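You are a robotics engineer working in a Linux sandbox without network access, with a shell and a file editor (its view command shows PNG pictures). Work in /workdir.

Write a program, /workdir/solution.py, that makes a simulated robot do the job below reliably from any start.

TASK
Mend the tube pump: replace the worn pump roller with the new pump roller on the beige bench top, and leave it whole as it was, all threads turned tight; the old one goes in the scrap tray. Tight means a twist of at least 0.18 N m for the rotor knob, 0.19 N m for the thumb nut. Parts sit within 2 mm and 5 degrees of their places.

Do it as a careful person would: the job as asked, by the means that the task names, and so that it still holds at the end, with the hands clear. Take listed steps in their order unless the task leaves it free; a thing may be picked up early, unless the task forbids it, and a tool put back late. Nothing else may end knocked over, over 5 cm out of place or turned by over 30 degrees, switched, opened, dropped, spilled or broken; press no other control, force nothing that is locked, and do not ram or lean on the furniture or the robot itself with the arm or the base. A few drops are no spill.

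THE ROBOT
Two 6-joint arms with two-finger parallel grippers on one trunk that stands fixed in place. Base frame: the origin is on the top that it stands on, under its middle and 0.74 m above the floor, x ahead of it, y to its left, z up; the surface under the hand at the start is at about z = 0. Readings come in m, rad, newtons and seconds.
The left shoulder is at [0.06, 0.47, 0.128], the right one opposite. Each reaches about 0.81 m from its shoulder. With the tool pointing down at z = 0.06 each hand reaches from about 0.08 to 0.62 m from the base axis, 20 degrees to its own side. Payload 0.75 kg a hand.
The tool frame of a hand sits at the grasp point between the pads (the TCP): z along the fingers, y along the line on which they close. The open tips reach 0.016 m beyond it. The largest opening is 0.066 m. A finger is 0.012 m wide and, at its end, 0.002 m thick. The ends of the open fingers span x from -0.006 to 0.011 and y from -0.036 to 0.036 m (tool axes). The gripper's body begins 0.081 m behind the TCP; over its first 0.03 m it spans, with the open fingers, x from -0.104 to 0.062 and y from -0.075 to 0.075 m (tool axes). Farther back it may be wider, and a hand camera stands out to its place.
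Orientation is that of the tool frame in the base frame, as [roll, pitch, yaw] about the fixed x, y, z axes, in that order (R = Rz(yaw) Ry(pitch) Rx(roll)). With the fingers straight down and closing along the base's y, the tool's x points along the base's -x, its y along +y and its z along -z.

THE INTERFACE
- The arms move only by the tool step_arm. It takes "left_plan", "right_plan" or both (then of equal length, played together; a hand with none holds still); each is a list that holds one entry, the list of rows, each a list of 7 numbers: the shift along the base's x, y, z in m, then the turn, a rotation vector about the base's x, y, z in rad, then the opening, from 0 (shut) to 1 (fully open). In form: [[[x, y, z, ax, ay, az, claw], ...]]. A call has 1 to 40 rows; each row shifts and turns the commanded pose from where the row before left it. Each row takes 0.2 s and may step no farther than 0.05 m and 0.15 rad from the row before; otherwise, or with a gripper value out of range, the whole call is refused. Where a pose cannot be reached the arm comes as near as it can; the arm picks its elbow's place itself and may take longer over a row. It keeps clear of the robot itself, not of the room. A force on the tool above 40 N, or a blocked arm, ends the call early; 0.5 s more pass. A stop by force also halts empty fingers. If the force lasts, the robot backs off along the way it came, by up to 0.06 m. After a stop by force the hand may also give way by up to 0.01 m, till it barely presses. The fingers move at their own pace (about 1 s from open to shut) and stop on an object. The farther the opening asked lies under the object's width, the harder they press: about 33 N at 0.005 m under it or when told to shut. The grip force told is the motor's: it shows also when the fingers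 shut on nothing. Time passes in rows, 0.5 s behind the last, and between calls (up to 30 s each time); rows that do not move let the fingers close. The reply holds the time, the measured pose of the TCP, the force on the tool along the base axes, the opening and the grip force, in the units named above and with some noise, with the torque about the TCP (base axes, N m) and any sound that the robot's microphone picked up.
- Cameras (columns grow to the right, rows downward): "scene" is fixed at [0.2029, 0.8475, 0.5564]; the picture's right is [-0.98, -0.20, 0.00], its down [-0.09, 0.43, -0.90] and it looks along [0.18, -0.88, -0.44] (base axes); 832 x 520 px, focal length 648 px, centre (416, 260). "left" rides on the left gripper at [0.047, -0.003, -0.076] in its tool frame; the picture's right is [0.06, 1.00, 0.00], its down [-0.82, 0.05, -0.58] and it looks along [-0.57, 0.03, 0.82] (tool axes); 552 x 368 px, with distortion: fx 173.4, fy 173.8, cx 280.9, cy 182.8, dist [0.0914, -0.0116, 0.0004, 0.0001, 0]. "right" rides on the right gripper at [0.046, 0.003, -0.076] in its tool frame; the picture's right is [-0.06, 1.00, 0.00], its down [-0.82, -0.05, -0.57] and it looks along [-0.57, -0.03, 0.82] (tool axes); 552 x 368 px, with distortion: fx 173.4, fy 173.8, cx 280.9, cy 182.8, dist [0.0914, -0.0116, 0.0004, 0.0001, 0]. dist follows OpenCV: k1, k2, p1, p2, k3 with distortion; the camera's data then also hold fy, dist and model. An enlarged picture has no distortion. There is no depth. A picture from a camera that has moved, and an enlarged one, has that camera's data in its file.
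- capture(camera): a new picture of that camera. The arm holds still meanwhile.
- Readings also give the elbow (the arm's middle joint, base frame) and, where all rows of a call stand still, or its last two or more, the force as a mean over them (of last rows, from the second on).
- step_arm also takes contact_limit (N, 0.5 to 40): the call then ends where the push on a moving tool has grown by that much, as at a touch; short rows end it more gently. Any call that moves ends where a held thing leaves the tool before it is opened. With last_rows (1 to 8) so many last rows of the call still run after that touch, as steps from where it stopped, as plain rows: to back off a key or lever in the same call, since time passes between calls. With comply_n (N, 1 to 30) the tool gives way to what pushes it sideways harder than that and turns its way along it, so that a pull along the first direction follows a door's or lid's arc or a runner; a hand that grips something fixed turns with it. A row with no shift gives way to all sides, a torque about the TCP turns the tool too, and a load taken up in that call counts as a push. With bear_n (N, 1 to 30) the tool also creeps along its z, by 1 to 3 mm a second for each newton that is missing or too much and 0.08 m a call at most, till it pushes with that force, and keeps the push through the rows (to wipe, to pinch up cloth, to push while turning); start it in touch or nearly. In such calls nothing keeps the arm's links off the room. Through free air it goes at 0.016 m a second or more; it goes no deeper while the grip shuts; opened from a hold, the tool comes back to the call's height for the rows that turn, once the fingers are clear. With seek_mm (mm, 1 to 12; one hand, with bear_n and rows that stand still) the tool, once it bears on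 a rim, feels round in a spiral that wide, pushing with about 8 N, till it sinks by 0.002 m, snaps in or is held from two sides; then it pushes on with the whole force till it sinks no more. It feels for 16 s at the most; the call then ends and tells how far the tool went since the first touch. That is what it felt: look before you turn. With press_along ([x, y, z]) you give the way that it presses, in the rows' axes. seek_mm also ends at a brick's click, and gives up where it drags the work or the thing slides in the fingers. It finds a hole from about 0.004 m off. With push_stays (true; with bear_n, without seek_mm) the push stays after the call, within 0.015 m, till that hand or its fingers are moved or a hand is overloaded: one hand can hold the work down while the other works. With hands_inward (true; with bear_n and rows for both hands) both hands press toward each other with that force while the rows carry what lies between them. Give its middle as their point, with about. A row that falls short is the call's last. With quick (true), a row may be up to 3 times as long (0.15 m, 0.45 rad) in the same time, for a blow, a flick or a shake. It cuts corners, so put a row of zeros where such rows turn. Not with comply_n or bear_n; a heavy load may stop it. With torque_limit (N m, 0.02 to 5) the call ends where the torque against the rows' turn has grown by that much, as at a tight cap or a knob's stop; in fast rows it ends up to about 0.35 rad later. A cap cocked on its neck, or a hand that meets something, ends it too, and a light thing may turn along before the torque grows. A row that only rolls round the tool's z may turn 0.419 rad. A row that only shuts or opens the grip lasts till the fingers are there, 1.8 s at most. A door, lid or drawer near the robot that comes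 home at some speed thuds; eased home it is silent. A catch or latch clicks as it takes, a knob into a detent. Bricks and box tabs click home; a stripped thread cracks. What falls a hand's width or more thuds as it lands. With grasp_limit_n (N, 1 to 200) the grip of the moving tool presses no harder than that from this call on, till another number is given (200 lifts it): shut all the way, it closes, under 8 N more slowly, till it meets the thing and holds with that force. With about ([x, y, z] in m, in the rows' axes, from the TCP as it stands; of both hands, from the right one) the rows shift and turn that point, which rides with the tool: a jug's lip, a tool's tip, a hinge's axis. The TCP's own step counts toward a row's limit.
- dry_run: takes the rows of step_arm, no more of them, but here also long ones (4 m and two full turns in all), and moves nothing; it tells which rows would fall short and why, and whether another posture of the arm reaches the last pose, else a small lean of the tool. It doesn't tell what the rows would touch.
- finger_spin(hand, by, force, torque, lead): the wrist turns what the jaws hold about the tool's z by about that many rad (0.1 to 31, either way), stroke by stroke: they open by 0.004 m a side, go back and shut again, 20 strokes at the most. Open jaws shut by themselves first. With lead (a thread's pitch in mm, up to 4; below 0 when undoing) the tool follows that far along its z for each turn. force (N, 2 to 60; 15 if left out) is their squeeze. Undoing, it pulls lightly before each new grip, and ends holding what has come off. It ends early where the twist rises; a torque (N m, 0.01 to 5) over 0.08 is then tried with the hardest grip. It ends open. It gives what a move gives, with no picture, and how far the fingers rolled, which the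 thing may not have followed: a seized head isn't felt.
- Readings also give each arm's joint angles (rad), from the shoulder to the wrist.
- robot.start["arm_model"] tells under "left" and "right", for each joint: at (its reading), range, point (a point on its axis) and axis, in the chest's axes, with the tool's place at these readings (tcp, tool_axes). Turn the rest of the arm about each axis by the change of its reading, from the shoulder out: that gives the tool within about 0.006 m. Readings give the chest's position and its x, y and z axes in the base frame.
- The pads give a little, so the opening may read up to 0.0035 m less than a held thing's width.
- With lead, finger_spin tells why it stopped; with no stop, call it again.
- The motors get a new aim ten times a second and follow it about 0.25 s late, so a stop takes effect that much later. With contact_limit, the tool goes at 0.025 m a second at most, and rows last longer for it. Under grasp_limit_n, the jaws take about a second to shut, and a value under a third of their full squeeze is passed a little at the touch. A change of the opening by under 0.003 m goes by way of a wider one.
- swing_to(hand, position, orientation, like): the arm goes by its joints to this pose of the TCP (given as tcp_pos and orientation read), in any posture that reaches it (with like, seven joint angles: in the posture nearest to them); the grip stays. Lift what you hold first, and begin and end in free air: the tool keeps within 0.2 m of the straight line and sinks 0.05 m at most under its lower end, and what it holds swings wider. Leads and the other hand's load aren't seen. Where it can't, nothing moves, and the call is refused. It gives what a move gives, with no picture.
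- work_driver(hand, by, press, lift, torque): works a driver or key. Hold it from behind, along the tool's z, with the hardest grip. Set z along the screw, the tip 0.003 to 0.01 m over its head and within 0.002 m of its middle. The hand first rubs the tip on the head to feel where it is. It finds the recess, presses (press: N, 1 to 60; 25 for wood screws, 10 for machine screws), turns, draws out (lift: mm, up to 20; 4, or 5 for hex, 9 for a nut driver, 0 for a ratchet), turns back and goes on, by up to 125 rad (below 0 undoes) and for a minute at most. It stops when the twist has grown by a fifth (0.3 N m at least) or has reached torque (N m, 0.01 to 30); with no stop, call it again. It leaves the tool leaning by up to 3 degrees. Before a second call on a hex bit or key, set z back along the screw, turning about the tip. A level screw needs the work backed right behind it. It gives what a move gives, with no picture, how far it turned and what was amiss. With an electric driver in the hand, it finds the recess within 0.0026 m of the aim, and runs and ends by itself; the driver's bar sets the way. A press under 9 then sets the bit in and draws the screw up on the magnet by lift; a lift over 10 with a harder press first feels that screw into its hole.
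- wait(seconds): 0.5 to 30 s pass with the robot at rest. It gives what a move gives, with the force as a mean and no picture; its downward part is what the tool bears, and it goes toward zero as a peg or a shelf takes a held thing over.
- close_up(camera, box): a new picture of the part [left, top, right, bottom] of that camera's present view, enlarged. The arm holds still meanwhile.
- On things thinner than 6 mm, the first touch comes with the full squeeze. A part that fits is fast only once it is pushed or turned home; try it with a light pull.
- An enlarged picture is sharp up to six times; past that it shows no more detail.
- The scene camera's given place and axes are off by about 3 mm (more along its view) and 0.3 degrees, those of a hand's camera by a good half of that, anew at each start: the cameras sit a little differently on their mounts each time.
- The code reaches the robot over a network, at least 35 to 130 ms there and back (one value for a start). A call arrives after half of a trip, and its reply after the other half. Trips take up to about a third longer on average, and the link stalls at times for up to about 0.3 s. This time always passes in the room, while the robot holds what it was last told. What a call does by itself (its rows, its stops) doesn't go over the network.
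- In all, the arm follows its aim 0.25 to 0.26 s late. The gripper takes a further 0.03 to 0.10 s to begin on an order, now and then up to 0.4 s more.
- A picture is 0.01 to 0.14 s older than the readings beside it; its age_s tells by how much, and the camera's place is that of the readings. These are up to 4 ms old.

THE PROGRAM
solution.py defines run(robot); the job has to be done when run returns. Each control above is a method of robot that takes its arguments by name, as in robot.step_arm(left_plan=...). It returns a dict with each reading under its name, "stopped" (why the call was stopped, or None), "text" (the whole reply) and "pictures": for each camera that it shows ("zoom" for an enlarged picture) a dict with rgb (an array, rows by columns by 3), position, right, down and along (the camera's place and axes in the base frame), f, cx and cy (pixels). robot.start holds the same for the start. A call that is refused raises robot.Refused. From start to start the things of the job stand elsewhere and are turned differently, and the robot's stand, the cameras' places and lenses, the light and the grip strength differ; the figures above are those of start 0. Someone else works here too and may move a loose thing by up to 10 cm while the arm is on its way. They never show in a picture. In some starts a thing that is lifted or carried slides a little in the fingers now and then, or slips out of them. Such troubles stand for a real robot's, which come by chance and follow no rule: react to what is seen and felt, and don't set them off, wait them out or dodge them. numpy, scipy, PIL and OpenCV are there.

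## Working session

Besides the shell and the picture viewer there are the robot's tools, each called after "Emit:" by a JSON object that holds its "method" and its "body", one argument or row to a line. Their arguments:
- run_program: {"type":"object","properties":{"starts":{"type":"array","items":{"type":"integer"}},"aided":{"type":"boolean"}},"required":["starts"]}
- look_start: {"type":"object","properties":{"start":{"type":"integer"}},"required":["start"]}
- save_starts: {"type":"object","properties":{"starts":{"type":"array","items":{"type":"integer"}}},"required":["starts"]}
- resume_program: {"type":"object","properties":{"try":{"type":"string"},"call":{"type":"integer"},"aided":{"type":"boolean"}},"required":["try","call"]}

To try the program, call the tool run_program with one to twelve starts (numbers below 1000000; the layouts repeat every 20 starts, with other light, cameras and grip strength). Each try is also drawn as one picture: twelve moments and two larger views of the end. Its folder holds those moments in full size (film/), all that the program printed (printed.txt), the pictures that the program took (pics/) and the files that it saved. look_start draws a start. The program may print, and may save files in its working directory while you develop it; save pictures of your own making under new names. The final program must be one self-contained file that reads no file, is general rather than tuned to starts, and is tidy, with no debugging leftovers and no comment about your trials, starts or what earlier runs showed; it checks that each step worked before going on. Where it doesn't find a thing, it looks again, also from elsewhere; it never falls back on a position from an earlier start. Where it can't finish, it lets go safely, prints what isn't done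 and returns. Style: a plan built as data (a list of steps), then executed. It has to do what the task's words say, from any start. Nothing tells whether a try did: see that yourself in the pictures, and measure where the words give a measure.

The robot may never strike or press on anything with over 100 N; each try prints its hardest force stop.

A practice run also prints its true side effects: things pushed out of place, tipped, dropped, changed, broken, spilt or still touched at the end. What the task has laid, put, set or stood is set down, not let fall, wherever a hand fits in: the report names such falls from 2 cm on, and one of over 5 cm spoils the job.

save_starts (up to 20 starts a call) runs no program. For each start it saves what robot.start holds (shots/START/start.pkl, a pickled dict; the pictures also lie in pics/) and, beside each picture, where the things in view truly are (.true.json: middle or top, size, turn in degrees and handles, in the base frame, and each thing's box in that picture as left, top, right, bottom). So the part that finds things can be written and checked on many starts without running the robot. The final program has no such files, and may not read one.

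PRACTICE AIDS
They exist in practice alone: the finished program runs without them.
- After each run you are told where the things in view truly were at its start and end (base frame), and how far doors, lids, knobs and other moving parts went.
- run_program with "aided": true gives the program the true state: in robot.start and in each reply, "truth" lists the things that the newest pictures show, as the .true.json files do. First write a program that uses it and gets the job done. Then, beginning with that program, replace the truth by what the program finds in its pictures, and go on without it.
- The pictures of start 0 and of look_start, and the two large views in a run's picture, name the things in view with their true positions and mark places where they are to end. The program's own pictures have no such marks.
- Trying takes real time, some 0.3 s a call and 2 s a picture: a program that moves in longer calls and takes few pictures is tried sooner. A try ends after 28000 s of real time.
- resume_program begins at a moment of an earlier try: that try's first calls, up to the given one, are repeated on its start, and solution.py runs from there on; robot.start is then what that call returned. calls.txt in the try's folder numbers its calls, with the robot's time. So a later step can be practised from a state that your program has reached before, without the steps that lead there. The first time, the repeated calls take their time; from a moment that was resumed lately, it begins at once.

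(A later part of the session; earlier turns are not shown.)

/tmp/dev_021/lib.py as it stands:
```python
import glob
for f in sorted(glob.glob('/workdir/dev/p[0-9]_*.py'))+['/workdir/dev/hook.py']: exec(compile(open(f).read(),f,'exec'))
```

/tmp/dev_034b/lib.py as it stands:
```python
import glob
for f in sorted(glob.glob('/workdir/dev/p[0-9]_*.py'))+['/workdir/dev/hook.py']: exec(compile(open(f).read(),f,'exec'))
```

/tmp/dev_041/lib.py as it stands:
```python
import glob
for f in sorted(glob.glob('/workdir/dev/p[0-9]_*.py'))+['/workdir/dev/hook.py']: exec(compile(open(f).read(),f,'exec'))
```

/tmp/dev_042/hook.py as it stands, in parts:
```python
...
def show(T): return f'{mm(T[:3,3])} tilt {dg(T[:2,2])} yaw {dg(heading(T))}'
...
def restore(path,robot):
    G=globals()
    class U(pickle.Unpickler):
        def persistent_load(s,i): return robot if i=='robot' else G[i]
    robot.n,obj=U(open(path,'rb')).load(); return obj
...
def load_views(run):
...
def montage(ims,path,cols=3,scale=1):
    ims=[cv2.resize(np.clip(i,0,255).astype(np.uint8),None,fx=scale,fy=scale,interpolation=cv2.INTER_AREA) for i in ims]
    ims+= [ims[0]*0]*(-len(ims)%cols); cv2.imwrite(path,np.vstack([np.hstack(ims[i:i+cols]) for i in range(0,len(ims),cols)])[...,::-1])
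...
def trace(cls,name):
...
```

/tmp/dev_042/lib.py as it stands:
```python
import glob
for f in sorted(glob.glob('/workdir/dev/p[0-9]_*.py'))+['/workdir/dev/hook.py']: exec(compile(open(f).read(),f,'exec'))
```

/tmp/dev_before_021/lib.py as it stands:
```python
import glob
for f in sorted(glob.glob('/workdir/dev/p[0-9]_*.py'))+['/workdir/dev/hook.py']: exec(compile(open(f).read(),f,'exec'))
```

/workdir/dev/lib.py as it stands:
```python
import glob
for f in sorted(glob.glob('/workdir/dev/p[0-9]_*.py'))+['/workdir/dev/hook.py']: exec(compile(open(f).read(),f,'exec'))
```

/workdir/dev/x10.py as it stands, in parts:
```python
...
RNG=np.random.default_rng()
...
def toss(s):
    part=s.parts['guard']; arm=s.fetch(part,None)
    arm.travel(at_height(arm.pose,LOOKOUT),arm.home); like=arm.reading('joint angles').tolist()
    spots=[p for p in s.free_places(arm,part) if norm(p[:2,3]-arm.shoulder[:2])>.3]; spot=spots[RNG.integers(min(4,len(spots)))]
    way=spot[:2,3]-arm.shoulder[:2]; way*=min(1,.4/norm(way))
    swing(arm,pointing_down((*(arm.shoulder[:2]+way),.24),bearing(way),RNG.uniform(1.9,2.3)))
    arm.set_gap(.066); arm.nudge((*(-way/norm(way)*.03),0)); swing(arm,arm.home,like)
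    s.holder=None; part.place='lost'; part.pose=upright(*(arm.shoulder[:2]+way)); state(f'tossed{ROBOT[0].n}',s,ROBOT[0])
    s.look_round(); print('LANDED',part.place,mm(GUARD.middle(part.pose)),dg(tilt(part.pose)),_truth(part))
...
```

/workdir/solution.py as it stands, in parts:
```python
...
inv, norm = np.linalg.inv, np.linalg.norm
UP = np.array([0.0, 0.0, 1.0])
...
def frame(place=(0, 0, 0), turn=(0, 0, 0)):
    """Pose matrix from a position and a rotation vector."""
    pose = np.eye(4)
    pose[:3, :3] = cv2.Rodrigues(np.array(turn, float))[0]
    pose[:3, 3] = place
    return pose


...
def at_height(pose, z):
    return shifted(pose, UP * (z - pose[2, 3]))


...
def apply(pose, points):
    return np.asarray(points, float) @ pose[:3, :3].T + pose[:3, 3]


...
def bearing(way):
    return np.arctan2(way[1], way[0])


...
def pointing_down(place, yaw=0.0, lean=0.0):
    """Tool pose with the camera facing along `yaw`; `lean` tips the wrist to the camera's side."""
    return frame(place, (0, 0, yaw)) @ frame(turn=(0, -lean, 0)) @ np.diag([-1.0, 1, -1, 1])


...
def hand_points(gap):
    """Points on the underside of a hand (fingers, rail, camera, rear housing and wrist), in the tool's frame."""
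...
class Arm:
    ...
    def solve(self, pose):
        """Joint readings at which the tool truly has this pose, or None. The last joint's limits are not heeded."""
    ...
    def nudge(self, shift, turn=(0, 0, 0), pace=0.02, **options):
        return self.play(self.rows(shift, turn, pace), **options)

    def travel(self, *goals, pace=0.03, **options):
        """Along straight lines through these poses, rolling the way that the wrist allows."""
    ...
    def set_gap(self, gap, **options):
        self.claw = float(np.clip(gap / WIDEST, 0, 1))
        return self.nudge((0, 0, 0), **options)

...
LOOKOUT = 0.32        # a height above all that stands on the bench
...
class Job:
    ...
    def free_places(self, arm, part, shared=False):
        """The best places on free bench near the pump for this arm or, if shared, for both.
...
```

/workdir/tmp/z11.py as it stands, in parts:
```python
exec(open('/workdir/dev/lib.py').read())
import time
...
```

Emit:
{"method": "run_program", "body": {
  "starts": [3,5,6,8,10,14,17],
  "aided": true
}}

```text
start 3: the program ran to its end; ended at 441 s after 312 calls; force stops 0; side effects: none; picture: runs/043_start3/film.png
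truly, at the start (base frame, m): pump roller middle [0.116, 0.02, 0.011], turned 171.0 degrees; pump roller middle [0.329, 0.034, 0.087], turned -90.0 degrees; pump roller middle [0.329, 0.066, 0.087], turned -90.0 degrees; rotor disc middle [0.32, 0.05, 0.105], turned -90.0 degrees; pump guard middle [0.32, 0.05, 0.124], turned -90.0 degrees; rotor knob middle [0.32, 0.05, 0.122], turned -90.0 degrees; thumb nut middle [0.32, 0.1, 0.134], turned -90.0 degrees; thumb nut middle [0.32, 0.0, 0.134], turned -90.0 degrees; worn pump roller middle [0.302, 0.05, 0.087], turned -90.0 degrees; pump scrap top [0.47, -0.157, 0.004], turned -75.0 degrees; pump drive middle [0.32, 0.05, 0.06], turned -90.0 degrees; leaflet middle [0.527, 0.187, 0.133], turned -83.0 degrees; scrap tray middle [0.47, -0.157, 0.014], turned -75.0 degrees; pinion middle [0.28, -0.41, 0.011], turned -88.0 degrees
truly, at the end (base frame, m): pump roller middle [0.116, 0.02, 0.011], turned 171.0 degrees; pump roller middle [0.329, 0.066, 0.087], turned -90.0 degrees; rotor disc middle [0.32, 0.05, 0.105], turned -90.0 degrees; pump guard middle [0.283, 0.261, 0.017], turned -129.0 degrees; rotor knob middle [0.32, 0.05, 0.122], turned -90.0 degrees; thumb nut middle [0.179, 0.078, 0.022], turned -154.0 degrees; thumb nut middle [0.243, -0.091, 0.022], turned -136.0 degrees; worn pump roller middle [0.302, 0.05, 0.087], turned -90.0 degrees; pump scrap top [0.47, -0.157, 0.004], turned -75.0 degrees; pinion middle [0.28, -0.41, 0.011], turned -88.0 degrees; clamp finger middle [0.4, -0.45, 0.018], turned -96.0 degrees; pump drive middle [0.32, 0.05, 0.06], turned -90.0 degrees
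calls | 310 | t | 441 | Trouble: it found no way there; nothing moved | Trouble: it found no way there; nothing moved | Not done: toss; toss; toss; toss; put on guard; st

start 5: the program ran to its end; ended at 402 s after 299 calls; force stops 0; side effects: none; picture: runs/043_start5/film.png
truly, at the start (base frame, m): pump roller middle [0.285, 0.039, 0.011], turned 176.0 degrees; pump roller middle [0.209, 0.097, 0.087], turned -135.0 degrees; rotor disc middle [0.191, 0.092, 0.105], turned -135.0 degrees; pump guard middle [0.191, 0.092, 0.124], turned -135.0 degrees; rotor knob middle [0.191, 0.092, 0.122], turned -135.0 degrees; thumb nut middle [0.226, 0.127, 0.134], turned -135.0 degrees; thumb nut middle [0.156, 0.057, 0.134], turned -135.0 degrees; worn pump roller middle [0.178, 0.105, 0.087], turned -135.0 degrees; pump scrap top [0.026, -0.132, 0.004], turned -143.0 degrees; leaflet middle [0.43, -0.011, 0.133], turned -133.0 degrees; pump drive middle [0.191, 0.092, 0.06], turned -135.0 degrees; scrap tray middle [0.026, -0.132, 0.014], turned -143.0 degrees; leaflet middle [0.577, -0.294, 0.133], turned 45.0 degrees
truly, at the end (base frame, m): pump roller middle [0.285, 0.039, 0.011], turned 176.0 degrees; pump roller middle [0.186, 0.074, 0.087], turned -135.0 degrees; pump roller middle [0.209, 0.097, 0.087], turned -135.0 degrees; rotor disc middle [0.191, 0.092, 0.105], turned -135.0 degrees; pump guard middle [0.233, 0.31, 0.017], turned -151.0 degrees; rotor knob middle [0.191, 0.092, 0.122], turned -135.0 degrees; thumb nut middle [0.094, 0.19, 0.022], turned 168.0 degrees; thumb nut middle [0.295, 0.188, 0.022], turned 158.0 degrees; worn pump roller middle [0.178, 0.105, 0.087], turned -135.0 degrees; pump scrap top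 [0.026, -0.132, 0.004], turned -143.0 degrees; pump drive middle [0.191, 0.092, 0.06], turned -135.0 degrees; scrap tray middle [0.026, -0.132, 0.014], turned -143.0 degrees; clamp finger middle [-0.106, -0.318, 0.018], turned -141.0 degrees
calls | 297 | t | 402 | Trouble: it found no way there; nothing moved | Trouble: it found no way there; nothing moved | Not done: toss; toss; toss; toss; put on guard; st

start 6: the program ran to its end; ended at 414 s after 289 calls; force stops 0; side effects: none; picture: runs/043_start6/film.png
truly, at the start (base frame, m): pump roller middle [0.336, 0.129, 0.011], turned -48.0 degrees; pump roller middle [0.379, -0.016, 0.087], turned -90.0 degrees; pump roller middle [0.379, 0.016, 0.087], turned -90.0 degrees; rotor disc middle [0.37, 0.0, 0.105], turned -90.0 degrees; pump guard middle [0.37, 0.0, 0.124], turned -90.0 degrees; rotor knob middle [0.37, 0.0, 0.122], turned -90.0 degrees; thumb nut middle [0.37, 0.05, 0.134], turned -90.0 degrees; thumb nut middle [0.37, -0.05, 0.134], turned -90.0 degrees; worn pump roller middle [0.351, 0.0, 0.087], turned -90.0 degrees; pump scrap top [0.328, -0.194, 0.004], turned -95.0 degrees; pump drive middle [0.37, 0.0, 0.06], turned -90.0 degrees; scrap tray middle [0.328, -0.194, 0.014], turned -95.0 degrees; leaflet middle [0.6, 0.02, 0.133], turned -85.0 degrees
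truly, at the end (base frame, m): pump roller middle [0.336, 0.129, 0.011], turned -48.0 degrees; pump roller middle [0.379, 0.017, 0.087], turned -89.0 degrees; rotor disc middle [0.37, 0.001, 0.105], turned -89.0 degrees; pump guard middle [0.149, -0.211, 0.017], turned 15.0 degrees; rotor knob middle [0.37, 0.001, 0.122], turned -89.0 degrees; thumb nut middle [0.233, 0.088, 0.022], turned -150.0 degrees; thumb nut middle [0.234, -0.09, 0.022], turned -116.0 degrees; worn pump roller middle [0.352, 0.001, 0.087], turned -89.0 degrees; pump scrap top [0.328, -0.194, 0.004], turned -95.0 degrees; pinion middle [0.33, -0.46, 0.011], turned -88.0 degrees; scrap tray middle [0.328, -0.194, 0.014], turned -95.0 degrees; clamp finger middle [0.45, -0.5, 0.018], turned -96.0 degrees
calls | 287 | t | 414 | Trouble: it found no way there; nothing moved | Trouble: it found no way there; nothing moved | Not done: toss; toss; toss; toss; put on guard; st

start 8: the program ran to its end; ended at 408 s after 299 calls; force stops 0; side effects: none; picture: runs/043_start8/film.png
truly, at the start (base frame, m): pump roller middle [0.279, 0.242, 0.011], turned 77.0 degrees; rotor disc middle [0.27, 0.0, 0.105], turned -90.0 degrees; pump guard middle [0.27, 0.0, 0.124], turned -90.0 degrees; rotor knob middle [0.27, 0.0, 0.122], turned -90.0 degrees; thumb nut middle [0.27, 0.05, 0.134], turned -90.0 degrees; thumb nut middle [0.27, -0.05, 0.134], turned -90.0 degrees; worn pump roller middle [0.251, 0.0, 0.087], turned -90.0 degrees; pump scrap top [0.355, -0.248, 0.004], turned -87.0 degrees; pump drive middle [0.27, 0.0, 0.06], turned -90.0 degrees; leaflet middle [0.477, 0.07, 0.133], turned -93.0 degrees; scrap tray middle [0.355, -0.248, 0.014], turned -87.0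 degrees
truly, at the end (base frame, m): pump roller middle [0.279, 0.242, 0.011], turned 77.0 degrees; pump roller middle [0.279, -0.016, 0.087], turned -90.0 degrees; rotor disc middle [0.27, 0.0, 0.105], turned -90.0 degrees; pump guard middle [0.13, 0.189, 0.017], turned -162.0 degrees; rotor knob middle [0.27, 0.0, 0.122], turned -90.0 degrees; thumb nut middle [0.277, 0.142, 0.022], turned -124.0 degrees; thumb nut middle [0.249, -0.146, 0.022], turned -139.0 degrees; worn pump roller middle [0.252, 0.0, 0.087], turned -90.0 degrees; pump scrap top [0.355, -0.248, 0.004], turned -87.0 degrees; pinion middle [0.23, -0.46, 0.011], turned -88.0 degrees; scrap tray middle [0.355, -0.248, 0.014], turned -87.0 degrees; clamp finger middle [0.35, -0.5, 0.018], turned -96.0 degrees
calls | 297 | t | 408 | Trouble: it found no way there; nothing moved | Trouble: it found no way there; nothing moved | Not done: toss; toss; toss; toss; put on guard; st

start 10: the program ran to its end; ended at 427 s after 319 calls; force stops 0; side effects: none; picture: runs/043_start10/film.png
truly, at the start (base frame, m): pump roller middle [0.23, 0.203, 0.011], turned -136.0 degrees; pump roller middle [0.379, 0.016, 0.087], turned -90.0 degrees; rotor disc middle [0.37, 0.0, 0.105], turned -90.0 degrees; pump guard middle [0.37, 0.0, 0.124], turned -90.0 degrees; rotor knob middle [0.37, 0.0, 0.122], turned -90.0 degrees; thumb nut middle [0.37, 0.05, 0.134], turned -90.0 degrees; thumb nut middle [0.37, -0.05, 0.134], turned -90.0 degrees; worn pump roller middle [0.351, 0.0, 0.087], turned -90.0 degrees; pump scrap top [0.336, -0.172, 0.004], turned -53.0 degrees; pump drive middle [0.37, 0.0, 0.06], turned -90.0 degrees; scrap tray middle [0.336, -0.172, 0.014],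 turned -53.0 degrees; leaflet middle [0.556, 0.106, 0.133], turned -91.0 degrees
truly, at the end (base frame, m): pump roller middle [0.23, 0.203, 0.011], turned -136.0 degrees; pump roller middle [0.38, 0.02, 0.087], turned -87.0 degrees; rotor disc middle [0.371, 0.004, 0.105], turned -87.0 degrees; pump guard middle [0.195, 0.085, 0.017], turned -42.0 degrees; rotor knob middle [0.371, 0.004, 0.122], turned -87.0 degrees; thumb nut middle [0.336, 0.149, 0.022], turned -130.0 degrees; thumb nut middle [0.229, -0.089, 0.022], turned -121.0 degrees; worn pump roller middle [0.353, 0.003, 0.087], turned -86.0 degrees; pump scrap top [0.336, -0.172, 0.004], turned -53.0 degrees; pinion middle [0.33, -0.46, 0.011], turned -88.0 degrees; scrap tray middle [0.336, -0.172, 0.014], turned -53.0 degrees; clamp finger middle [0.45, -0.5, 0.018], turned -96.0 degrees
calls | 317 | t | 427 | Trouble: it found no way there; nothing moved | Trouble: it found no way there; nothing moved | Not done: toss; toss; toss; toss; put on guard; st

start 14: the program ran to its end; ended at 380 s after 279 calls; force stops 0; side effects: none; picture: runs/043_start14/film.png
truly, at the start (base frame, m): pump roller middle [0.317, 0.16, 0.011], turned 169.0 degrees; pump roller middle [0.329, 0.066, 0.087], turned -90.0 degrees; rotor disc middle [0.32, 0.05, 0.105], turned -90.0 degrees; pump guard middle [0.32, 0.05, 0.124], turned -90.0 degrees; rotor knob middle [0.32, 0.05, 0.122], turned -90.0 degrees; thumb nut middle [0.32, 0.1, 0.134], turned -90.0 degrees; thumb nut middle [0.32, 0.0, 0.134], turned -90.0 degrees; worn pump roller middle [0.302, 0.05, 0.087], turned -90.0 degrees; pump scrap top [0.327, -0.215, 0.004], turned -94.0 degrees; pump drive middle [0.32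, 0.05, 0.06], turned -90.0 degrees; leaflet middle [0.514, 0.181, 0.133], turned -94.0 degrees; scrap tray middle [0.327, -0.215, 0.014], turned -94.0 degrees; pinion middle [0.28, -0.41, 0.011], turned -88.0 degrees
truly, at the end (base frame, m): pump roller middle [0.317, 0.16, 0.011], turned 169.0 degrees; pump roller middle [0.329, 0.066, 0.087], turned -90.0 degrees; rotor disc middle [0.32, 0.05, 0.105], turned -90.0 degrees; pump guard middle [0.296, 0.325, 0.017], turned -120.0 degrees; rotor knob middle [0.32, 0.05, 0.122], turned -90.0 degrees; thumb nut middle [0.18, 0.07, 0.022], turned -164.0 degrees; thumb nut middle [0.238, 0.191, 0.022], turned -129.0 degrees; worn pump roller middle [0.302, 0.05, 0.087], turned -90.0 degrees; pump scrap top [0.327, -0.215, 0.004], turned -94.0 degrees; leaflet middle [0.514, 0.181, 0.133], turned -94.0 degrees; pump drive middle [0.32, 0.05, 0.06], turned -90.0 degrees; pinion middle [0.28, -0.41, 0.011], turned -88.0 degrees; scrap tray middle [0.327, -0.215, 0.014], turned -94.0 degrees; clamp finger middle [0.4, -0.45, 0.018], turned -96.0 degrees
calls | 277 | t | 380 | Trouble: it found no way there; nothing moved | Trouble: it found no way there; nothing moved | Trouble: stopped in row 2 (left hand): the held th | Not done: toss; toss; toss; toss; put on guard; st

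start 17: the program ran to its end; ended at 420 s after 293 calls; force stops 0; side effects: none; picture: runs/043_start17/film.png
truly, at the start (base frame, m): pump roller middle [0.322, 0.188, 0.011], turned -97.0 degrees; pump roller middle [0.329, 0.066, 0.087], turned -90.0 degrees; rotor disc middle [0.32, 0.05, 0.105], turned -90.0 degrees; pump guard middle [0.32, 0.05, 0.124], turned -90.0 degrees; rotor knob middle [0.32, 0.05, 0.122], turned -90.0 degrees; thumb nut middle [0.32, 0.1, 0.134], turned -90.0 degrees; thumb nut middle [0.32, 0.0, 0.134], turned -90.0 degrees; worn pump roller middle [0.302, 0.05, 0.087], turned -90.0 degrees; pump scrap top [0.365, -0.217, 0.004], turned -83.0 degrees; pump drive middle [0.32, 0.05, 0.06], turned -90.0 degrees; scrap tray middle [0.365, -0.217, 0.014], turned -83.0 degrees; leaflet middle [0.555, 0.081, 0.133], turned -87.0 degrees; pinion middle [0.28, -0.41, 0.011], turned -88.0 degrees
truly, at the end (base frame, m): pump roller middle [0.322, 0.188, 0.011], turned -97.0 degrees; pump roller middle [0.33, 0.065, 0.087], turned -90.0 degrees; rotor disc middle [0.32, 0.049, 0.105], turned -90.0 degrees; pump guard middle [0.176, 0.225, 0.017], turned -149.0 degrees; rotor knob middle [0.32, 0.049, 0.122], turned -90.0 degrees; thumb nut middle [0.183, 0.073, 0.022], turned -169.0 degrees; thumb nut middle [0.249, -0.095, 0.022], turned -128.0 degrees; worn pump roller middle [0.302, 0.05, 0.087], turned -90.0 degrees; pump scrap top [0.365, -0.217, 0.004], turned -83.0 degrees; pinion middle [0.28, -0.41, 0.011], turned -88.0 degrees; scrap tray middle [0.365, -0.217, 0.014], turned -83.0 degrees; clamp finger middle [0.4, -0.45, 0.018], turned -96.0 degrees; pump drive middle [0.32, 0.049, 0.06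], turned -90.0 degrees
calls | 292 | t | 420 | Trouble: high <= 0 | Trouble: it found no way there; nothing moved | Not done: toss; toss; toss; toss; put on guard; st
```

```bash
cd /workdir; python3 - <<'E'
s=open('dev/x10.py').read()
a=s.index('    arm.travel(at_height(arm.pose,LOOKOUT),arm.home); like'); b=s.index('    s.holder=None; part.place')
s=s[:a]+'''    spots=list(s.free_places(arm,part))[:5]; spot=spots[RNG.integers(5)]
    way=spot[:2,3]-arm.shoulder[:2]; way*=.4/norm(way)
    if abs((arm.shoulder[:2]+way)[1])<.17 or norm(arm.shoulder[:2]+way)<.2: way=.38*np.array([np.cos(.75),-arm.sign*np.sin(.75)])
    top=pointing_down((*(arm.shoulder[:2]+way),.3),bearing(way)); arm.travel(at_height(arm.pose,LOOKOUT),top)
    turn=RNG.uniform(1.85,2.15)*np.cross(np.r_[way,0]/norm(way),UP)
    arm.nudge(-UP*.04,turn); print('TOSS',show(arm.pose)); arm.set_gap(.066); arm.nudge((*(-way/norm(way)*.03),0)); arm.nudge((*(way/norm(way)*.03),.04),-turn)
'''+s[b:]
open('dev/x10.py','w').write(s)
exec(open('/workdir/dev/lib.py').read())
class R: pass
r=R(); r.n=0
job=restore('runs/042_start560/state_take_off_right_nut.pkl',r)
for arm in job.arms:
    way=.38*np.array([np.cos(.75),-arm.sign*np.sin(.75)]); top=pointing_down((*(arm.shoulder[:2]+way),.3),bearing(way)); turn=2.15*np.cross(np.r_[way,0]/norm(way),UP)
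    for k in (0,.25,.5,.75,1):
        p=top.copy(); p[:3,:3]=frame(turn=turn*k)[:3,:3]@top[:3,:3]; p[2,3]-=.04*k; j=arm.solve(p); print(arm.side,k,p[:3,2].round(2),None if j is None else j.round(2),apply(p,hand_points(.04))[:,2].min().round(3))
print(arm.limits.round(2).tolist())
E
cat dev/p[0-9]_*.py dev/hook.py dev/x3.py dev/x10.py | sed 's/^    RESUME/    pass/' > solution.py
```

```text
right 0 [ 0.  0. -1.] [0.73 0.1  1.2  0.02 1.89 0.  ] 0.284
right 0.25 [ 0.37  0.35 -0.86] [ 0.73 -0.27  1.74  0.02  1.18  0.  ] 0.272
right 0.5 [ 0.64  0.6  -0.48] [ 0.73 -0.5   2.22  0.02  0.4   0.  ] 0.253
right 0.75 [0.73 0.68 0.04] None 0.199
right 1 [0.61 0.57 0.55] None 0.081
left 0 [ 0.  0. -1.] [ 0.76  0.1   1.2  -0.    1.84 -0.04] 0.284
left 0.25 [ 0.37 -0.35 -0.86] [ 0.76 -0.27  1.74 -0.    1.13 -0.04] 0.272
left 0.5 [ 0.64 -0.6  -0.48] [ 0.76 -0.5   2.23 -0.    0.35 -0.04] 0.253
left 0.75 [ 0.73 -0.68  0.04] None 0.199
left 1 [ 0.61 -0.57  0.55] None 0.081
[[-3.05, 3.05], [-1.82, 1.22], [0.03, 3.11], [-3.05, 3.05], [-1.83, 2.2], [-3.05, 3.05]]
```

```bash
cd /workdir; sed -i 's/RNG.uniform(1.85,2.15)/RNG.uniform(1.8,2.05)/' dev/x10.py; cat dev/p[0-9]_*.py dev/hook.py dev/x3.py dev/x10.py | sed 's/^    RESUME/    pass/' > solution.py
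```

```text
(no output)
```

Emit:
{"method": "run_program", "body": {
  "starts": [3,5,6,8,10,17],
  "aided": true
}}

```text
start 3: the program ran to its end; ended at 536 s after 360 calls; force stops 0; side effects: none; picture: runs/044_start3/film.png
truly, at the start (base frame, m): pump roller middle [0.116, 0.02, 0.011], turned 171.0 degrees; pump roller middle [0.329, 0.034, 0.087], turned -90.0 degrees; pump roller middle [0.329, 0.066, 0.087], turned -90.0 degrees; rotor disc middle [0.32, 0.05, 0.105], turned -90.0 degrees; pump guard middle [0.32, 0.05, 0.124], turned -90.0 degrees; rotor knob middle [0.32, 0.05, 0.122], turned -90.0 degrees; thumb nut middle [0.32, 0.1, 0.134], turned -90.0 degrees; thumb nut middle [0.32, 0.0, 0.134], turned -90.0 degrees; worn pump roller middle [0.302, 0.05, 0.087], turned -90.0 degrees; pump scrap top [0.47, -0.157, 0.004], turned -75.0 degrees; pump drive middle [0.32, 0.05, 0.06], turned -90.0 degrees; leaflet middle [0.527, 0.187, 0.133], turned -83.0 degrees; scrap tray middle [0.47, -0.157, 0.014], turned -75.0 degrees; pinion middle [0.28, -0.41, 0.011], turned -88.0 degrees
truly, at the end (base frame, m): pump roller middle [0.116, 0.02, 0.011], turned 171.0 degrees; pump roller middle [0.33, 0.068, 0.087], turned -89.0 degrees; rotor disc middle [0.321, 0.051, 0.105], turned -89.0 degrees; pump guard middle [0.374, 0.259, 0.017], turned 97.0 degrees; rotor knob middle [0.321, 0.051, 0.122], turned -89.0 degrees; thumb nut middle [0.297, 0.188, 0.011], turned -30.0 degrees; thumb nut middle [0.179, 0.078, 0.022], turned -142.0 degrees; worn pump roller middle [0.303, 0.051, 0.087], turned -89.0 degrees; pump scrap top [0.47, -0.157, 0.004], turned -75.0 degrees; pinion middle [0.28, -0.41, 0.011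], turned -88.0 degrees; clamp finger middle [0.4, -0.45, 0.018], turned -96.0 degrees; pump drive middle [0.321, 0.051, 0.06], turned -89.0 degrees
calls | 360 | t | 536 | Trouble: the guard is not where it was | Trouble: the guard is not where it was | Not done: toss; toss; put on guard; stand clear

start 5: the program ran to its end; ended at 332 s after 240 calls; force stops 0; side effects: none; picture: runs/044_start5/film.png
truly, at the start (base frame, m): pump roller middle [0.285, 0.039, 0.011], turned 176.0 degrees; pump roller middle [0.209, 0.097, 0.087], turned -135.0 degrees; rotor disc middle [0.191, 0.092, 0.105], turned -135.0 degrees; pump guard middle [0.191, 0.092, 0.124], turned -135.0 degrees; rotor knob middle [0.191, 0.092, 0.122], turned -135.0 degrees; thumb nut middle [0.226, 0.127, 0.134], turned -135.0 degrees; thumb nut middle [0.156, 0.057, 0.134], turned -135.0 degrees; worn pump roller middle [0.178, 0.105, 0.087], turned -135.0 degrees; pump scrap top [0.026, -0.132, 0.004], turned -143.0 degrees; leaflet middle [0.43, -0.011, 0.133], turned -133.0 degrees; pump drive middle [0.191, 0.092, 0.06], turned -135.0 degrees; scrap tray middle [0.026, -0.132, 0.014], turned -143.0 degrees; leaflet middle [0.577, -0.294, 0.133], turned 45.0 degrees
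truly, at the end (base frame, m): pump roller middle [0.285, 0.039, 0.011], turned 176.0 degrees; pump roller middle [0.186, 0.074, 0.087], turned -135.0 degrees; pump roller middle [0.209, 0.097, 0.087], turned -135.0 degrees; rotor disc middle [0.191, 0.092, 0.105], turned -135.0 degrees; pump guard middle [0.476, 0.213, 0.017], turned -139.0 degrees; rotor knob middle [0.191, 0.092, 0.122], turned -135.0 degrees; thumb nut middle [0.094, 0.191, 0.022], turned 156.0 degrees; thumb nut middle [0.295, 0.191, 0.022], turned 148.0 degrees; pump scrap top [0.026, -0.132, 0.004], turned -143.0 degrees; pump drive middle [0.191, 0.092, 0.06], turned -135.0 degrees; leaflet middle [0.432, -0.014, 0.133], turned -135.0 degrees; scrap tray middle [0.026, -0.132, 0.014], turned -143.0 degrees
calls | 240 | t | 332 | Trouble: the left arm cannot go that way | Trouble: the guard is not between the fingers | Trouble: the guard is not between the fingers | Not done: toss; toss; toss; toss; put on guard; st

start 6: the program ran to its end; ended at 825 s after 532 calls; force stops 0; side effects: pump guard was dropped, not set down; picture: runs/044_start6/film.png
truly, at the start (base frame, m): pump roller middle [0.336, 0.129, 0.011], turned -48.0 degrees; pump roller middle [0.379, -0.016, 0.087], turned -90.0 degrees; pump roller middle [0.379, 0.016, 0.087], turned -90.0 degrees; rotor disc middle [0.37, 0.0, 0.105], turned -90.0 degrees; pump guard middle [0.37, 0.0, 0.124], turned -90.0 degrees; rotor knob middle [0.37, 0.0, 0.122], turned -90.0 degrees; thumb nut middle [0.37, 0.05, 0.134], turned -90.0 degrees; thumb nut middle [0.37, -0.05, 0.134], turned -90.0 degrees; worn pump roller middle [0.351, 0.0, 0.087], turned -90.0 degrees; pump scrap top [0.328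, -0.194, 0.004], turned -95.0 degrees; pump drive middle [0.37, 0.0, 0.06], turned -90.0 degrees; scrap tray middle [0.328, -0.194, 0.014], turned -95.0 degrees; leaflet middle [0.6, 0.02, 0.133], turned -85.0 degrees
truly, at the end (base frame, m): pump roller middle [0.336, 0.129, 0.011], turned -48.0 degrees; pump roller middle [0.38, 0.015, 0.087], turned -91.0 degrees; rotor disc middle [0.371, -0.001, 0.105], turned -91.0 degrees; pump guard middle [0.624, -0.235, 0.019], turned 164.0 degrees; rotor knob middle [0.371, -0.001, 0.122], turned -90.0 degrees; thumb nut middle [0.233, 0.089, 0.022], turned -135.0 degrees; thumb nut middle [0.226, -0.091, 0.022], turned -125.0 degrees; worn pump roller middle [0.352, 0.0, 0.087], turned -91.0 degrees; pump scrap top [0.327, -0.194, 0.004], turned -95.0 degrees; pinion middle [0.33, -0.46, 0.011], turned -88.0 degrees; scrap tray middle [0.327, -0.194, 0.014], turned -95.0 degrees; clamp finger middle [0.45, -0.5, 0.018], turned -96.0 degrees
calls | 532 | t | 825 | Trouble: the guard was not found within reach | Trouble: the guard is not between the fingers | Not done: toss; put on guard; stand clear

start 8: the program ran to its end; ended at 521 s after 347 calls; force stops 0; side effects: none; picture: runs/044_start8/film.png
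truly, at the start (base frame, m): pump roller middle [0.279, 0.242, 0.011], turned 77.0 degrees; rotor disc middle [0.27, 0.0, 0.105], turned -90.0 degrees; pump guard middle [0.27, 0.0, 0.124], turned -90.0 degrees; rotor knob middle [0.27, 0.0, 0.122], turned -90.0 degrees; thumb nut middle [0.27, 0.05, 0.134], turned -90.0 degrees; thumb nut middle [0.27, -0.05, 0.134], turned -90.0 degrees; worn pump roller middle [0.251, 0.0, 0.087], turned -90.0 degrees; pump scrap top [0.355, -0.248, 0.004], turned -87.0 degrees; pump drive middle [0.27, 0.0, 0.06], turned -90.0 degrees; leaflet middle [0.477, 0.07, 0.133], turned -93.0 degrees; scrap tray middle [0.355, -0.248, 0.014], turned -87.0 degrees
truly, at the end (base frame, m): pump roller middle [0.279, 0.242, 0.011], turned 77.0 degrees; pump roller middle [0.279, -0.016, 0.087], turned -90.0 degrees; pump roller middle [0.279, 0.016, 0.087], turned -90.0 degrees; rotor disc middle [0.27, 0.0, 0.105], turned -90.0 degrees; pump guard middle [0.366, 0.134, 0.023], turned 111.0 degrees; rotor knob middle [0.27, 0.0, 0.122], turned -90.0 degrees; thumb nut middle [0.278, 0.142, 0.022], turned -133.0 degrees; thumb nut middle [0.251, -0.145, 0.022], turned -89.0 degrees; worn pump roller middle [0.252, 0.0, 0.087], turned -90.0 degrees; pump scrap top [0.355, -0.248, 0.004], turned -87.0 degrees; pinion middle [0.23, -0.46, 0.011], turned -88.0 degrees; scrap tray middle [0.355, -0.248, 0.014], turned -87.0 degrees; clamp finger middle [0.35, -0.5, 0.018], turned -96.0 degrees
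calls | 347 | t | 521 | Trouble: the guard is not between the fingers | Trouble: the guard is not between the fingers | Not done: toss; toss; toss; put on guard; stand cl

start 10: the program ran to its end; ended at 801 s after 557 calls; force stops 0; side effects: pump guard was dropped, not set down; picture: runs/044_start10/film.png
truly, at the start (base frame, m): pump roller middle [0.23, 0.203, 0.011], turned -136.0 degrees; pump roller middle [0.379, 0.016, 0.087], turned -90.0 degrees; rotor disc middle [0.37, 0.0, 0.105], turned -90.0 degrees; pump guard middle [0.37, 0.0, 0.124], turned -90.0 degrees; rotor knob middle [0.37, 0.0, 0.122], turned -90.0 degrees; thumb nut middle [0.37, 0.05, 0.134], turned -90.0 degrees; thumb nut middle [0.37, -0.05, 0.134], turned -90.0 degrees; worn pump roller middle [0.351, 0.0, 0.087], turned -90.0 degrees; pump scrap top [0.336, -0.172, 0.004], turned -53.0 degrees; pump drive middle [0.37, 0.0, 0.06], turned -90.0 degrees; scrap tray middle [0.336, -0.172, 0.014], turned -53.0 degrees; leaflet middle [0.556, 0.106, 0.133], turned -91.0 degrees
truly, at the end (base frame, m): pump roller middle [0.23, 0.203, 0.011], turned -136.0 degrees; pump roller middle [0.38, 0.017, 0.087], turned -89.0 degrees; rotor disc middle [0.371, 0.001, 0.105], turned -89.0 degrees; pump guard middle [0.416, 0.138, 0.017], turned 98.0 degrees; rotor knob middle [0.371, 0.001, 0.122], turned -89.0 degrees; thumb nut middle [0.263, 0.15, 0.022], turned -104.0 degrees; thumb nut middle [0.229, -0.082, 0.022], turned -112.0 degrees; worn pump roller middle [0.352, 0.0, 0.087], turned -89.0 degrees; pump scrap top [0.336, -0.172, 0.004], turned -53.0 degrees; pinion middle [0.33, -0.46, 0.011], turned -88.0 degrees; scrap tray middle [0.336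, -0.172, 0.014], turned -53.0 degrees; clamp finger middle [0.45, -0.5, 0.018], turned -96.0 degrees
calls | 557 | t | 801 | Trouble: the guard is not between the fingers | Trouble: the guard is not between the fingers | Not done: toss; put on guard; stand clear

start 17: the program ran to its end; ended at 760 s after 485 calls; force stops 0; side effects: pump guard was dropped, not set down; picture: runs/044_start17/film.png
truly, at the start (base frame, m): pump roller middle [0.322, 0.188, 0.011], turned -97.0 degrees; pump roller middle [0.329, 0.066, 0.087], turned -90.0 degrees; rotor disc middle [0.32, 0.05, 0.105], turned -90.0 degrees; pump guard middle [0.32, 0.05, 0.124], turned -90.0 degrees; rotor knob middle [0.32, 0.05, 0.122], turned -90.0 degrees; thumb nut middle [0.32, 0.1, 0.134], turned -90.0 degrees; thumb nut middle [0.32, 0.0, 0.134], turned -90.0 degrees; worn pump roller middle [0.302, 0.05, 0.087], turned -90.0 degrees; pump scrap top [0.365, -0.217, 0.004], turned -83.0 degrees; pump drive middle [0.32, 0.05, 0.06], turned -90.0 degrees; scrap tray middle [0.365, -0.217, 0.014], turned -83.0 degrees; leaflet middle [0.555, 0.081, 0.133], turned -87.0 degrees; pinion middle [0.28, -0.41, 0.011], turned -88.0 degrees
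truly, at the end (base frame, m): pump roller middle [0.291, 0.182, 0.011], turned -70.0 degrees; pump roller middle [0.33, 0.065, 0.087], turned -90.0 degrees; rotor disc middle [0.32, 0.049, 0.105], turned -90.0 degrees; pump guard middle [0.431, 0.018, 0.017], turned -90.0 degrees; rotor knob middle [0.32, 0.049, 0.122], turned -90.0 degrees; thumb nut middle [0.176, 0.073, 0.022], turned -146.0 degrees; thumb nut middle [0.251, -0.095, 0.022], turned -126.0 degrees; worn pump roller middle [0.302, 0.05, 0.087], turned -90.0 degrees; pump scrap top [0.365, -0.217, 0.004], turned -83.0 degrees; pinion middle [0.28, -0.41, 0.011], turned -88.0 degrees; scrap tray middle [0.365, -0.217, 0.014], turned -83.0 degrees; clamp finger middle [0.4, -0.45, 0.018], turned -96.0 degrees
calls | 485 | t | 760 | Trouble: the guard was not found within reach | Trouble: the guard is not between the fingers | Not done: toss; put on guard; stand clear
```

```bash
cd /workdir; for s in 3 5 6 8 10 17; do echo "### $s"; grep "^LANDED\|^ROLL\|^Trouble\|^SEARCHED\|pick(guard\|roll_over\|   ! " runs/044_start$s/trace.txt | grep -v "out of reach\|torque grew" | cut -c1-150; done
```

```text
### 3
[188-200 t290] pick(guard) left
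   ! 206 None heard: thud
LANDED bench [370.0, 196.1, 17.7] 0.1 [([364.0, 195.0, 17.0], 0, -54.0)]
[249-263 t378] pick(guard) left
LANDED bench [379.4, 261.3, 17.7] 0.1 [([374.0, 259.0, 17.0], 0, 97.0)]
[307-311 t455] pick(guard) RAISED Trouble the guard is not where it was
Trouble: the guard is not where it was
[352-356 t523] pick(guard) RAISED Trouble the guard is not where it was
Trouble: the guard is not where it was
### 5
[196-207 t295] pick(guard) left
   ! 214 None heard: thud
Trouble: the left arm cannot go that way
Trouble: the guard is not between the fingers
Trouble: the guard is not between the fingers
### 6
[184-198 t285] pick(guard) right
   ! 204 None heard: thud
SEARCHED guard views 68 True astray [258.8, 179.4, 17.6] 1.3
LANDED astray [539.6, -265.5, 17.6] 1.3 [([543.0, -260.0, 17.0], 0, -86.0)]
[261-280 t420] pick(guard) right
[294-305 t447] pick(guard) right
   ! 311 None heard: thud
LANDED bench [517.1, -377.0, 16.5] 0.2 [([522.0, -372.0, 17.0], 0, -84.0)]
[356-368 t539] pick(guard) right
   ! 376 None heard: thud
SEARCHED guard views 116 False lost [210.8, -26.5, 17.0] 0.0
SEARCHED guard views 120 False lost [210.8, -26.5, 17.0] 0.0
SEARCHED guard views 124 False lost [210.8, -26.5, 17.0] 0.0
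LANDED lost [338.0, -210.9, 17.0] 0.0 [([620.0, -236.0, 19.0], 2, 167.0)]
[449-449 t685] pick(guard) RAISED Trouble the guard was not found within reach
Trouble: the guard was not found within reach
SEARCHED guard views 145 False lost [211.3, -23.1, 17.0] 0.0
SEARCHED guard views 149 True astray [-11.4, 122.2, 71.8] 64.9
[511-527 t814] pick(guard) RAISED Trouble the guard is not between the fingers
Trouble: the guard is not between the fingers
### 8
[189-203 t286] pick(guard) left
   ! 206 None heard: thud
SEARCHED guard views 69 True astray [-143.9, 84.7, 45.6] 27.1
LANDED astray [361.4, 145.6, 45.6] 27.1 [([367.0, 140.0, 25.0], 150, 111.0)]
[262-274 t405] pick(guard) RAISED Trouble the guard is not between the fingers
Trouble: the guard is not between the fingers
SEARCHED guard views 92 True astray [-143.7, 84.2, 44.4] 29.1
[329-342 t509] pick(guard) RAISED Trouble the guard is not between the fingers
Trouble: the guard is not between the fingers
### 10
[193-203 t285] pick(guard) left
   ! 211 None heard: thud
SEARCHED guard views 69 True astray [-152.5, 47.8, 20.1] 0.6
LANDED astray [410.0, 157.9, 20.1] 0.6 [([417.0, 154.0, 17.0], 0, -95.0)]
[266-283 t405] pick(guard) left
[297-313 t433] pick(guard) left
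   ! 320 None heard: thud
SEARCHED guard views 98 True astray [-259.8, 103.0, 61.5] 54.5
LANDED astray [462.5, 266.3, 61.5] 54.5 [([471.0, 263.0, 60.0], 53, -2.0)]
[374-395 t551] pick(guard) left
[409-420 t581] pick(guard) left
   ! 428 None heard: thud
SEARCHED guard views 126 True astray [-136.3, 46.5, 47.4] 1.3
LANDED astray [409.4, 141.2, 47.4] 1.3 [([416.0, 138.0, 17.0], 180, 98.0)]
[481-490 t690] pick(guard) RAISED Trouble the guard is not between the fingers
Trouble: the guard is not between the fingers
SEARCHED guard views 147 True astray [-135.9, 47.4, 45.7] 0.6
[541-552 t790] pick(guard) RAISED Trouble the guard is not between the fingers
Trouble: the guard is not between the fingers
### 17
[192-204 t297] pick(guard) left
   ! 210 None heard: thud
LANDED bench [379.6, 181.5, 17.6] 0.1 [([380.0, 184.0, 17.0], 0, -169.0)]
[253-264 t383] pick(guard) left
   ! 267 None heard: thud
LANDED bench [407.6, 177.5, 17.5] 0.3 [([408.0, 180.0, 17.0], 0, -94.0)]
[309-323 t470] pick(guard) left
   ! 330 None heard: thud
SEARCHED guard views 105 False lost [-163.4, 13.9, 17.0] 0.0
SEARCHED guard views 109 False lost [-163.4, 13.9, 17.0] 0.0
SEARCHED guard views 113 False lost [-163.4, 13.9, 17.0] 0.0
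LANDED lost [337.7, 211.0, 17.0] 0.0 [([431.0, 18.0, 17.0], 180, -90.0)]
[406-406 t621] pick(guard) RAISED Trouble the guard was not found within reach
Trouble: the guard was not found within reach
SEARCHED guard views 134 False lost [-163.4, 13.0, 17.0] 0.0
SEARCHED guard views 138 True astray [31.0, 114.3, 45.7] 4.7
[468-480 t748] pick(guard) RAISED Trouble the guard is not between the fingers
Trouble: the guard is not between the fingers
```

```bash
cd /workdir; grep -B26 -m1 "^Trouble" runs/044_start3/trace.txt | grep -v "fit_resting 0.[012]" | cut -c1-130; grep -n "sight(left guard\|^LANDED" runs/044_start10/trace.txt | tail -5; grep -B3 "sight(left guard" runs/044_start10/trace.txt | grep -o "^ *v[0-9]*" | uniq | tail -6 | tr -d '\n'; python3 - <<'E'
exec(open('/workdir/dev/lib.py').read())
L=open('runs/044_start3/trace.txt').read().split('\nTrouble')[0]; i=int(re.findall(r' v(\d+) ',L)[-1])
a=load_views('runs/044_start3'); b=load_views('runs/044_start10')
montage([a[i-2].rgb,a[i-1].rgb,a[i].rgb,b[120].rgb,b[121].rgb,b[123].rgb],'tmp/a.png',3,.9)
E
```

```text
      v84 fit_resting 0.40/45 moved [14.4, 0.6, 1.3] [-0.1, 0.1, 9.7]
      v84 fit_resting 0.47/62 moved [0.1, -3.4, 0.0] [-0.0, -0.1, 7.0]
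      v84 fit_resting 0.42/51 moved [-6.5, -5.7, 1.0] [-0.0, -0.0, -0.1]
      v84 fit_resting 0.35/44 moved [14.7, 3.5, 0.2] [-0.1, 0.0, 9.8]
[310-311 t455] sight(left guard) False F[0.0, -1.0, 1.0] gap 62.2
[307-311 t455] pick(guard) RAISED Trouble the guard is not where it was
Trouble: the guard is not where it was
339:[410-411 t573] sight(left guard) True F[-1.0, -0.0, 1.0] gap 62.4
341:[412-413 t574] sight(left guard) True F[0.0, 0.0, 2.0] gap 62.4
380:[470-471 t655] sight(left guard) False F[-1.0, 1.0, -1.0] gap 66.0
395:LANDED astray [409.4, 141.2, 47.4] 1.3 [([416.0, 138.0, 17.0], 180, 98.0)]
425:[530-531 t752] sight(left guard) False F[-2.0, 1.0, -2.0] gap 66.0
      v102      v103      v104      v105      v121      v142
```

View /workdir/tmp/a.png

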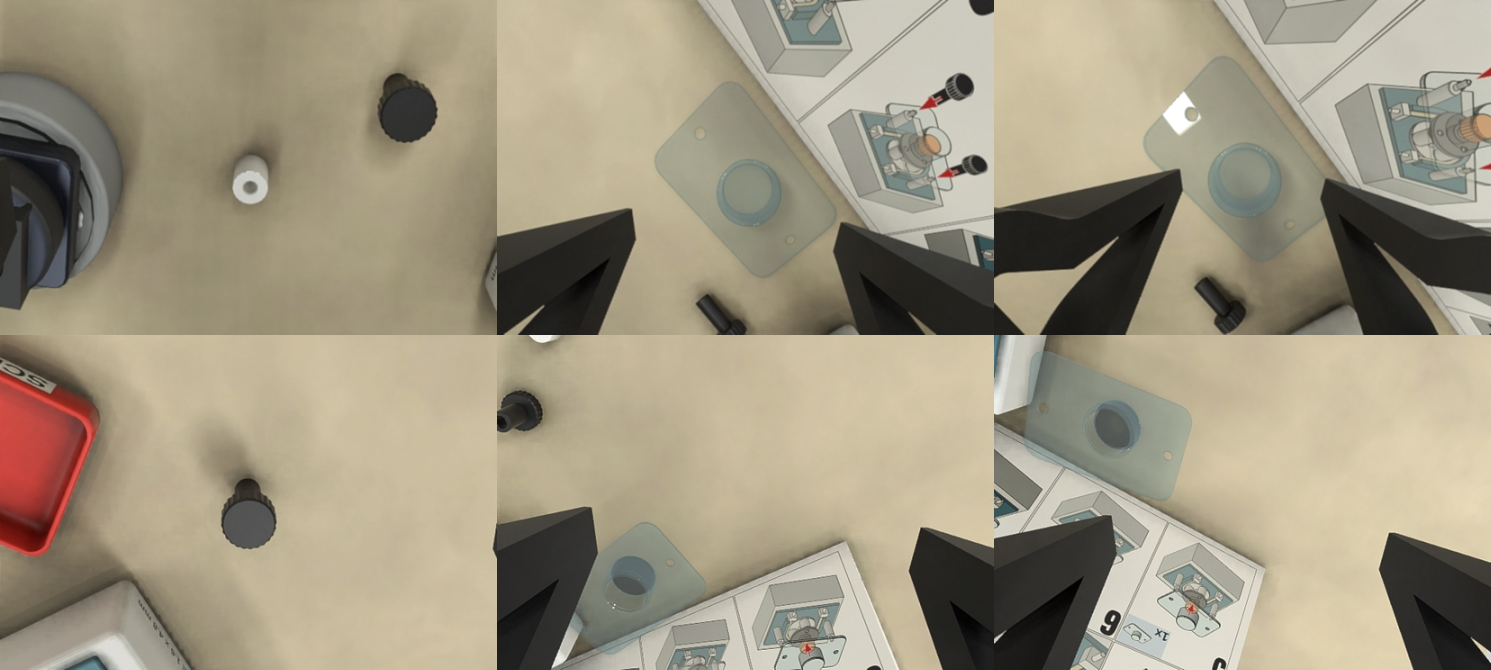

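```bash
cd /workdir; grep "v83 \|v84 " runs/044_start3/trace.txt | head -4 | cut -c1-120; grep -c "v84 " runs/044_start3/trace.txt; grep "v84 " runs/044_start3/trace.txt | sort -k3 -r | head -3 | cut -c1-120; grep -B1 "sight(left guard) \(True\|False\)" runs/044_start3/trace.txt | tail -9 | cut -c1-120;  grep "best_grip(guard" runs/044_start3/trace.txt | cut -c1-120
```

```text
      v83 fit_resting 0.58/89 moved [9.5, -2.8, 0.1] [-0.0, -0.0, -0.2]
      v83 fit_resting 0.37/56 moved [-16.4, 14.2, 0.1] [0.0, 0.0, -10.1]
      v83 fit_resting 0.18/27 moved [-1.4, -6.2, -0.6] [0.0, -0.0, 1.4]
      v83 fit_resting 0.09/14 moved [0.4, -1.5, -0.0] [0.0, 0.0, -3.4]
61
      v84 fit_resting 0.49/73 moved [7.3, -7.8, -0.1] [-0.0, -0.0, -0.1]
      v84 fit_resting 0.49/72 moved [8.2, -0.6, 0.1] [0.0, -0.0, -0.1]
      v84 fit_resting 0.47/62 moved [0.1, -3.4, 0.0] [-0.0, -0.1, 7.0]
--
      v100 fit_resting 1.00/129 moved [4.2, 3.7, 0.7] [0.0, -0.1, 0.2]
[349-350 t513] sight(left guard) True F[-1.0, 2.0, -2.0] gap 66.1
--
      v102 fit_resting 0.18/29 moved [-4.7, -1.5, 0.1] [0.0, 0.0, 10.0]
[353-354 t521] sight(left guard) True F[-2.0, 1.0, -1.0] gap 61.9
--
      v103 fit_resting 0.10/21 moved [-5.2, -4.0, 4.9] [-0.0, 0.2, -6.1]
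[355-356 t523] sight(left guard) False F[0.0, -0.0, 1.0] gap 61.9
[188-188 t276] best_grip(guard) 0.1204 left [0.0, 3.0, 27.0] tilt [0.0, 0.0] yaw -90.0
[188-188 t276] best_grip(guard) 0.1204 left [0.0, 3.0, 27.0] tilt [0.0, 0.0] yaw -90.0
[249-249 t361] best_grip(guard) 0.1626 left [-1.5, -2.6, 27.0] tilt [0.0, 0.0] yaw 60.0
[249-249 t361] best_grip(guard) 0.1626 left [-1.5, -2.6, 27.0] tilt [0.0, 0.0] yaw 60.0
[307-307 t449] best_grip(guard) 0.2851 left [3.6, -3.6, 26.0] tilt [-10.0, 10.0] yaw 135.0
[307-307 t449] best_grip(guard) 0.2851 left [3.6, -3.6, 26.0] tilt [-10.0, 10.0] yaw 135.0
[352-352 t516] best_grip(guard) 0.3149 left [0.0, -3.0, 27.0] tilt [0.0, 0.0] yaw 90.0
[352-352 t516] best_grip(guard) 0.3149 left [0.0, -3.0, 27.0] tilt [0.0, 0.0] yaw 90.0
```

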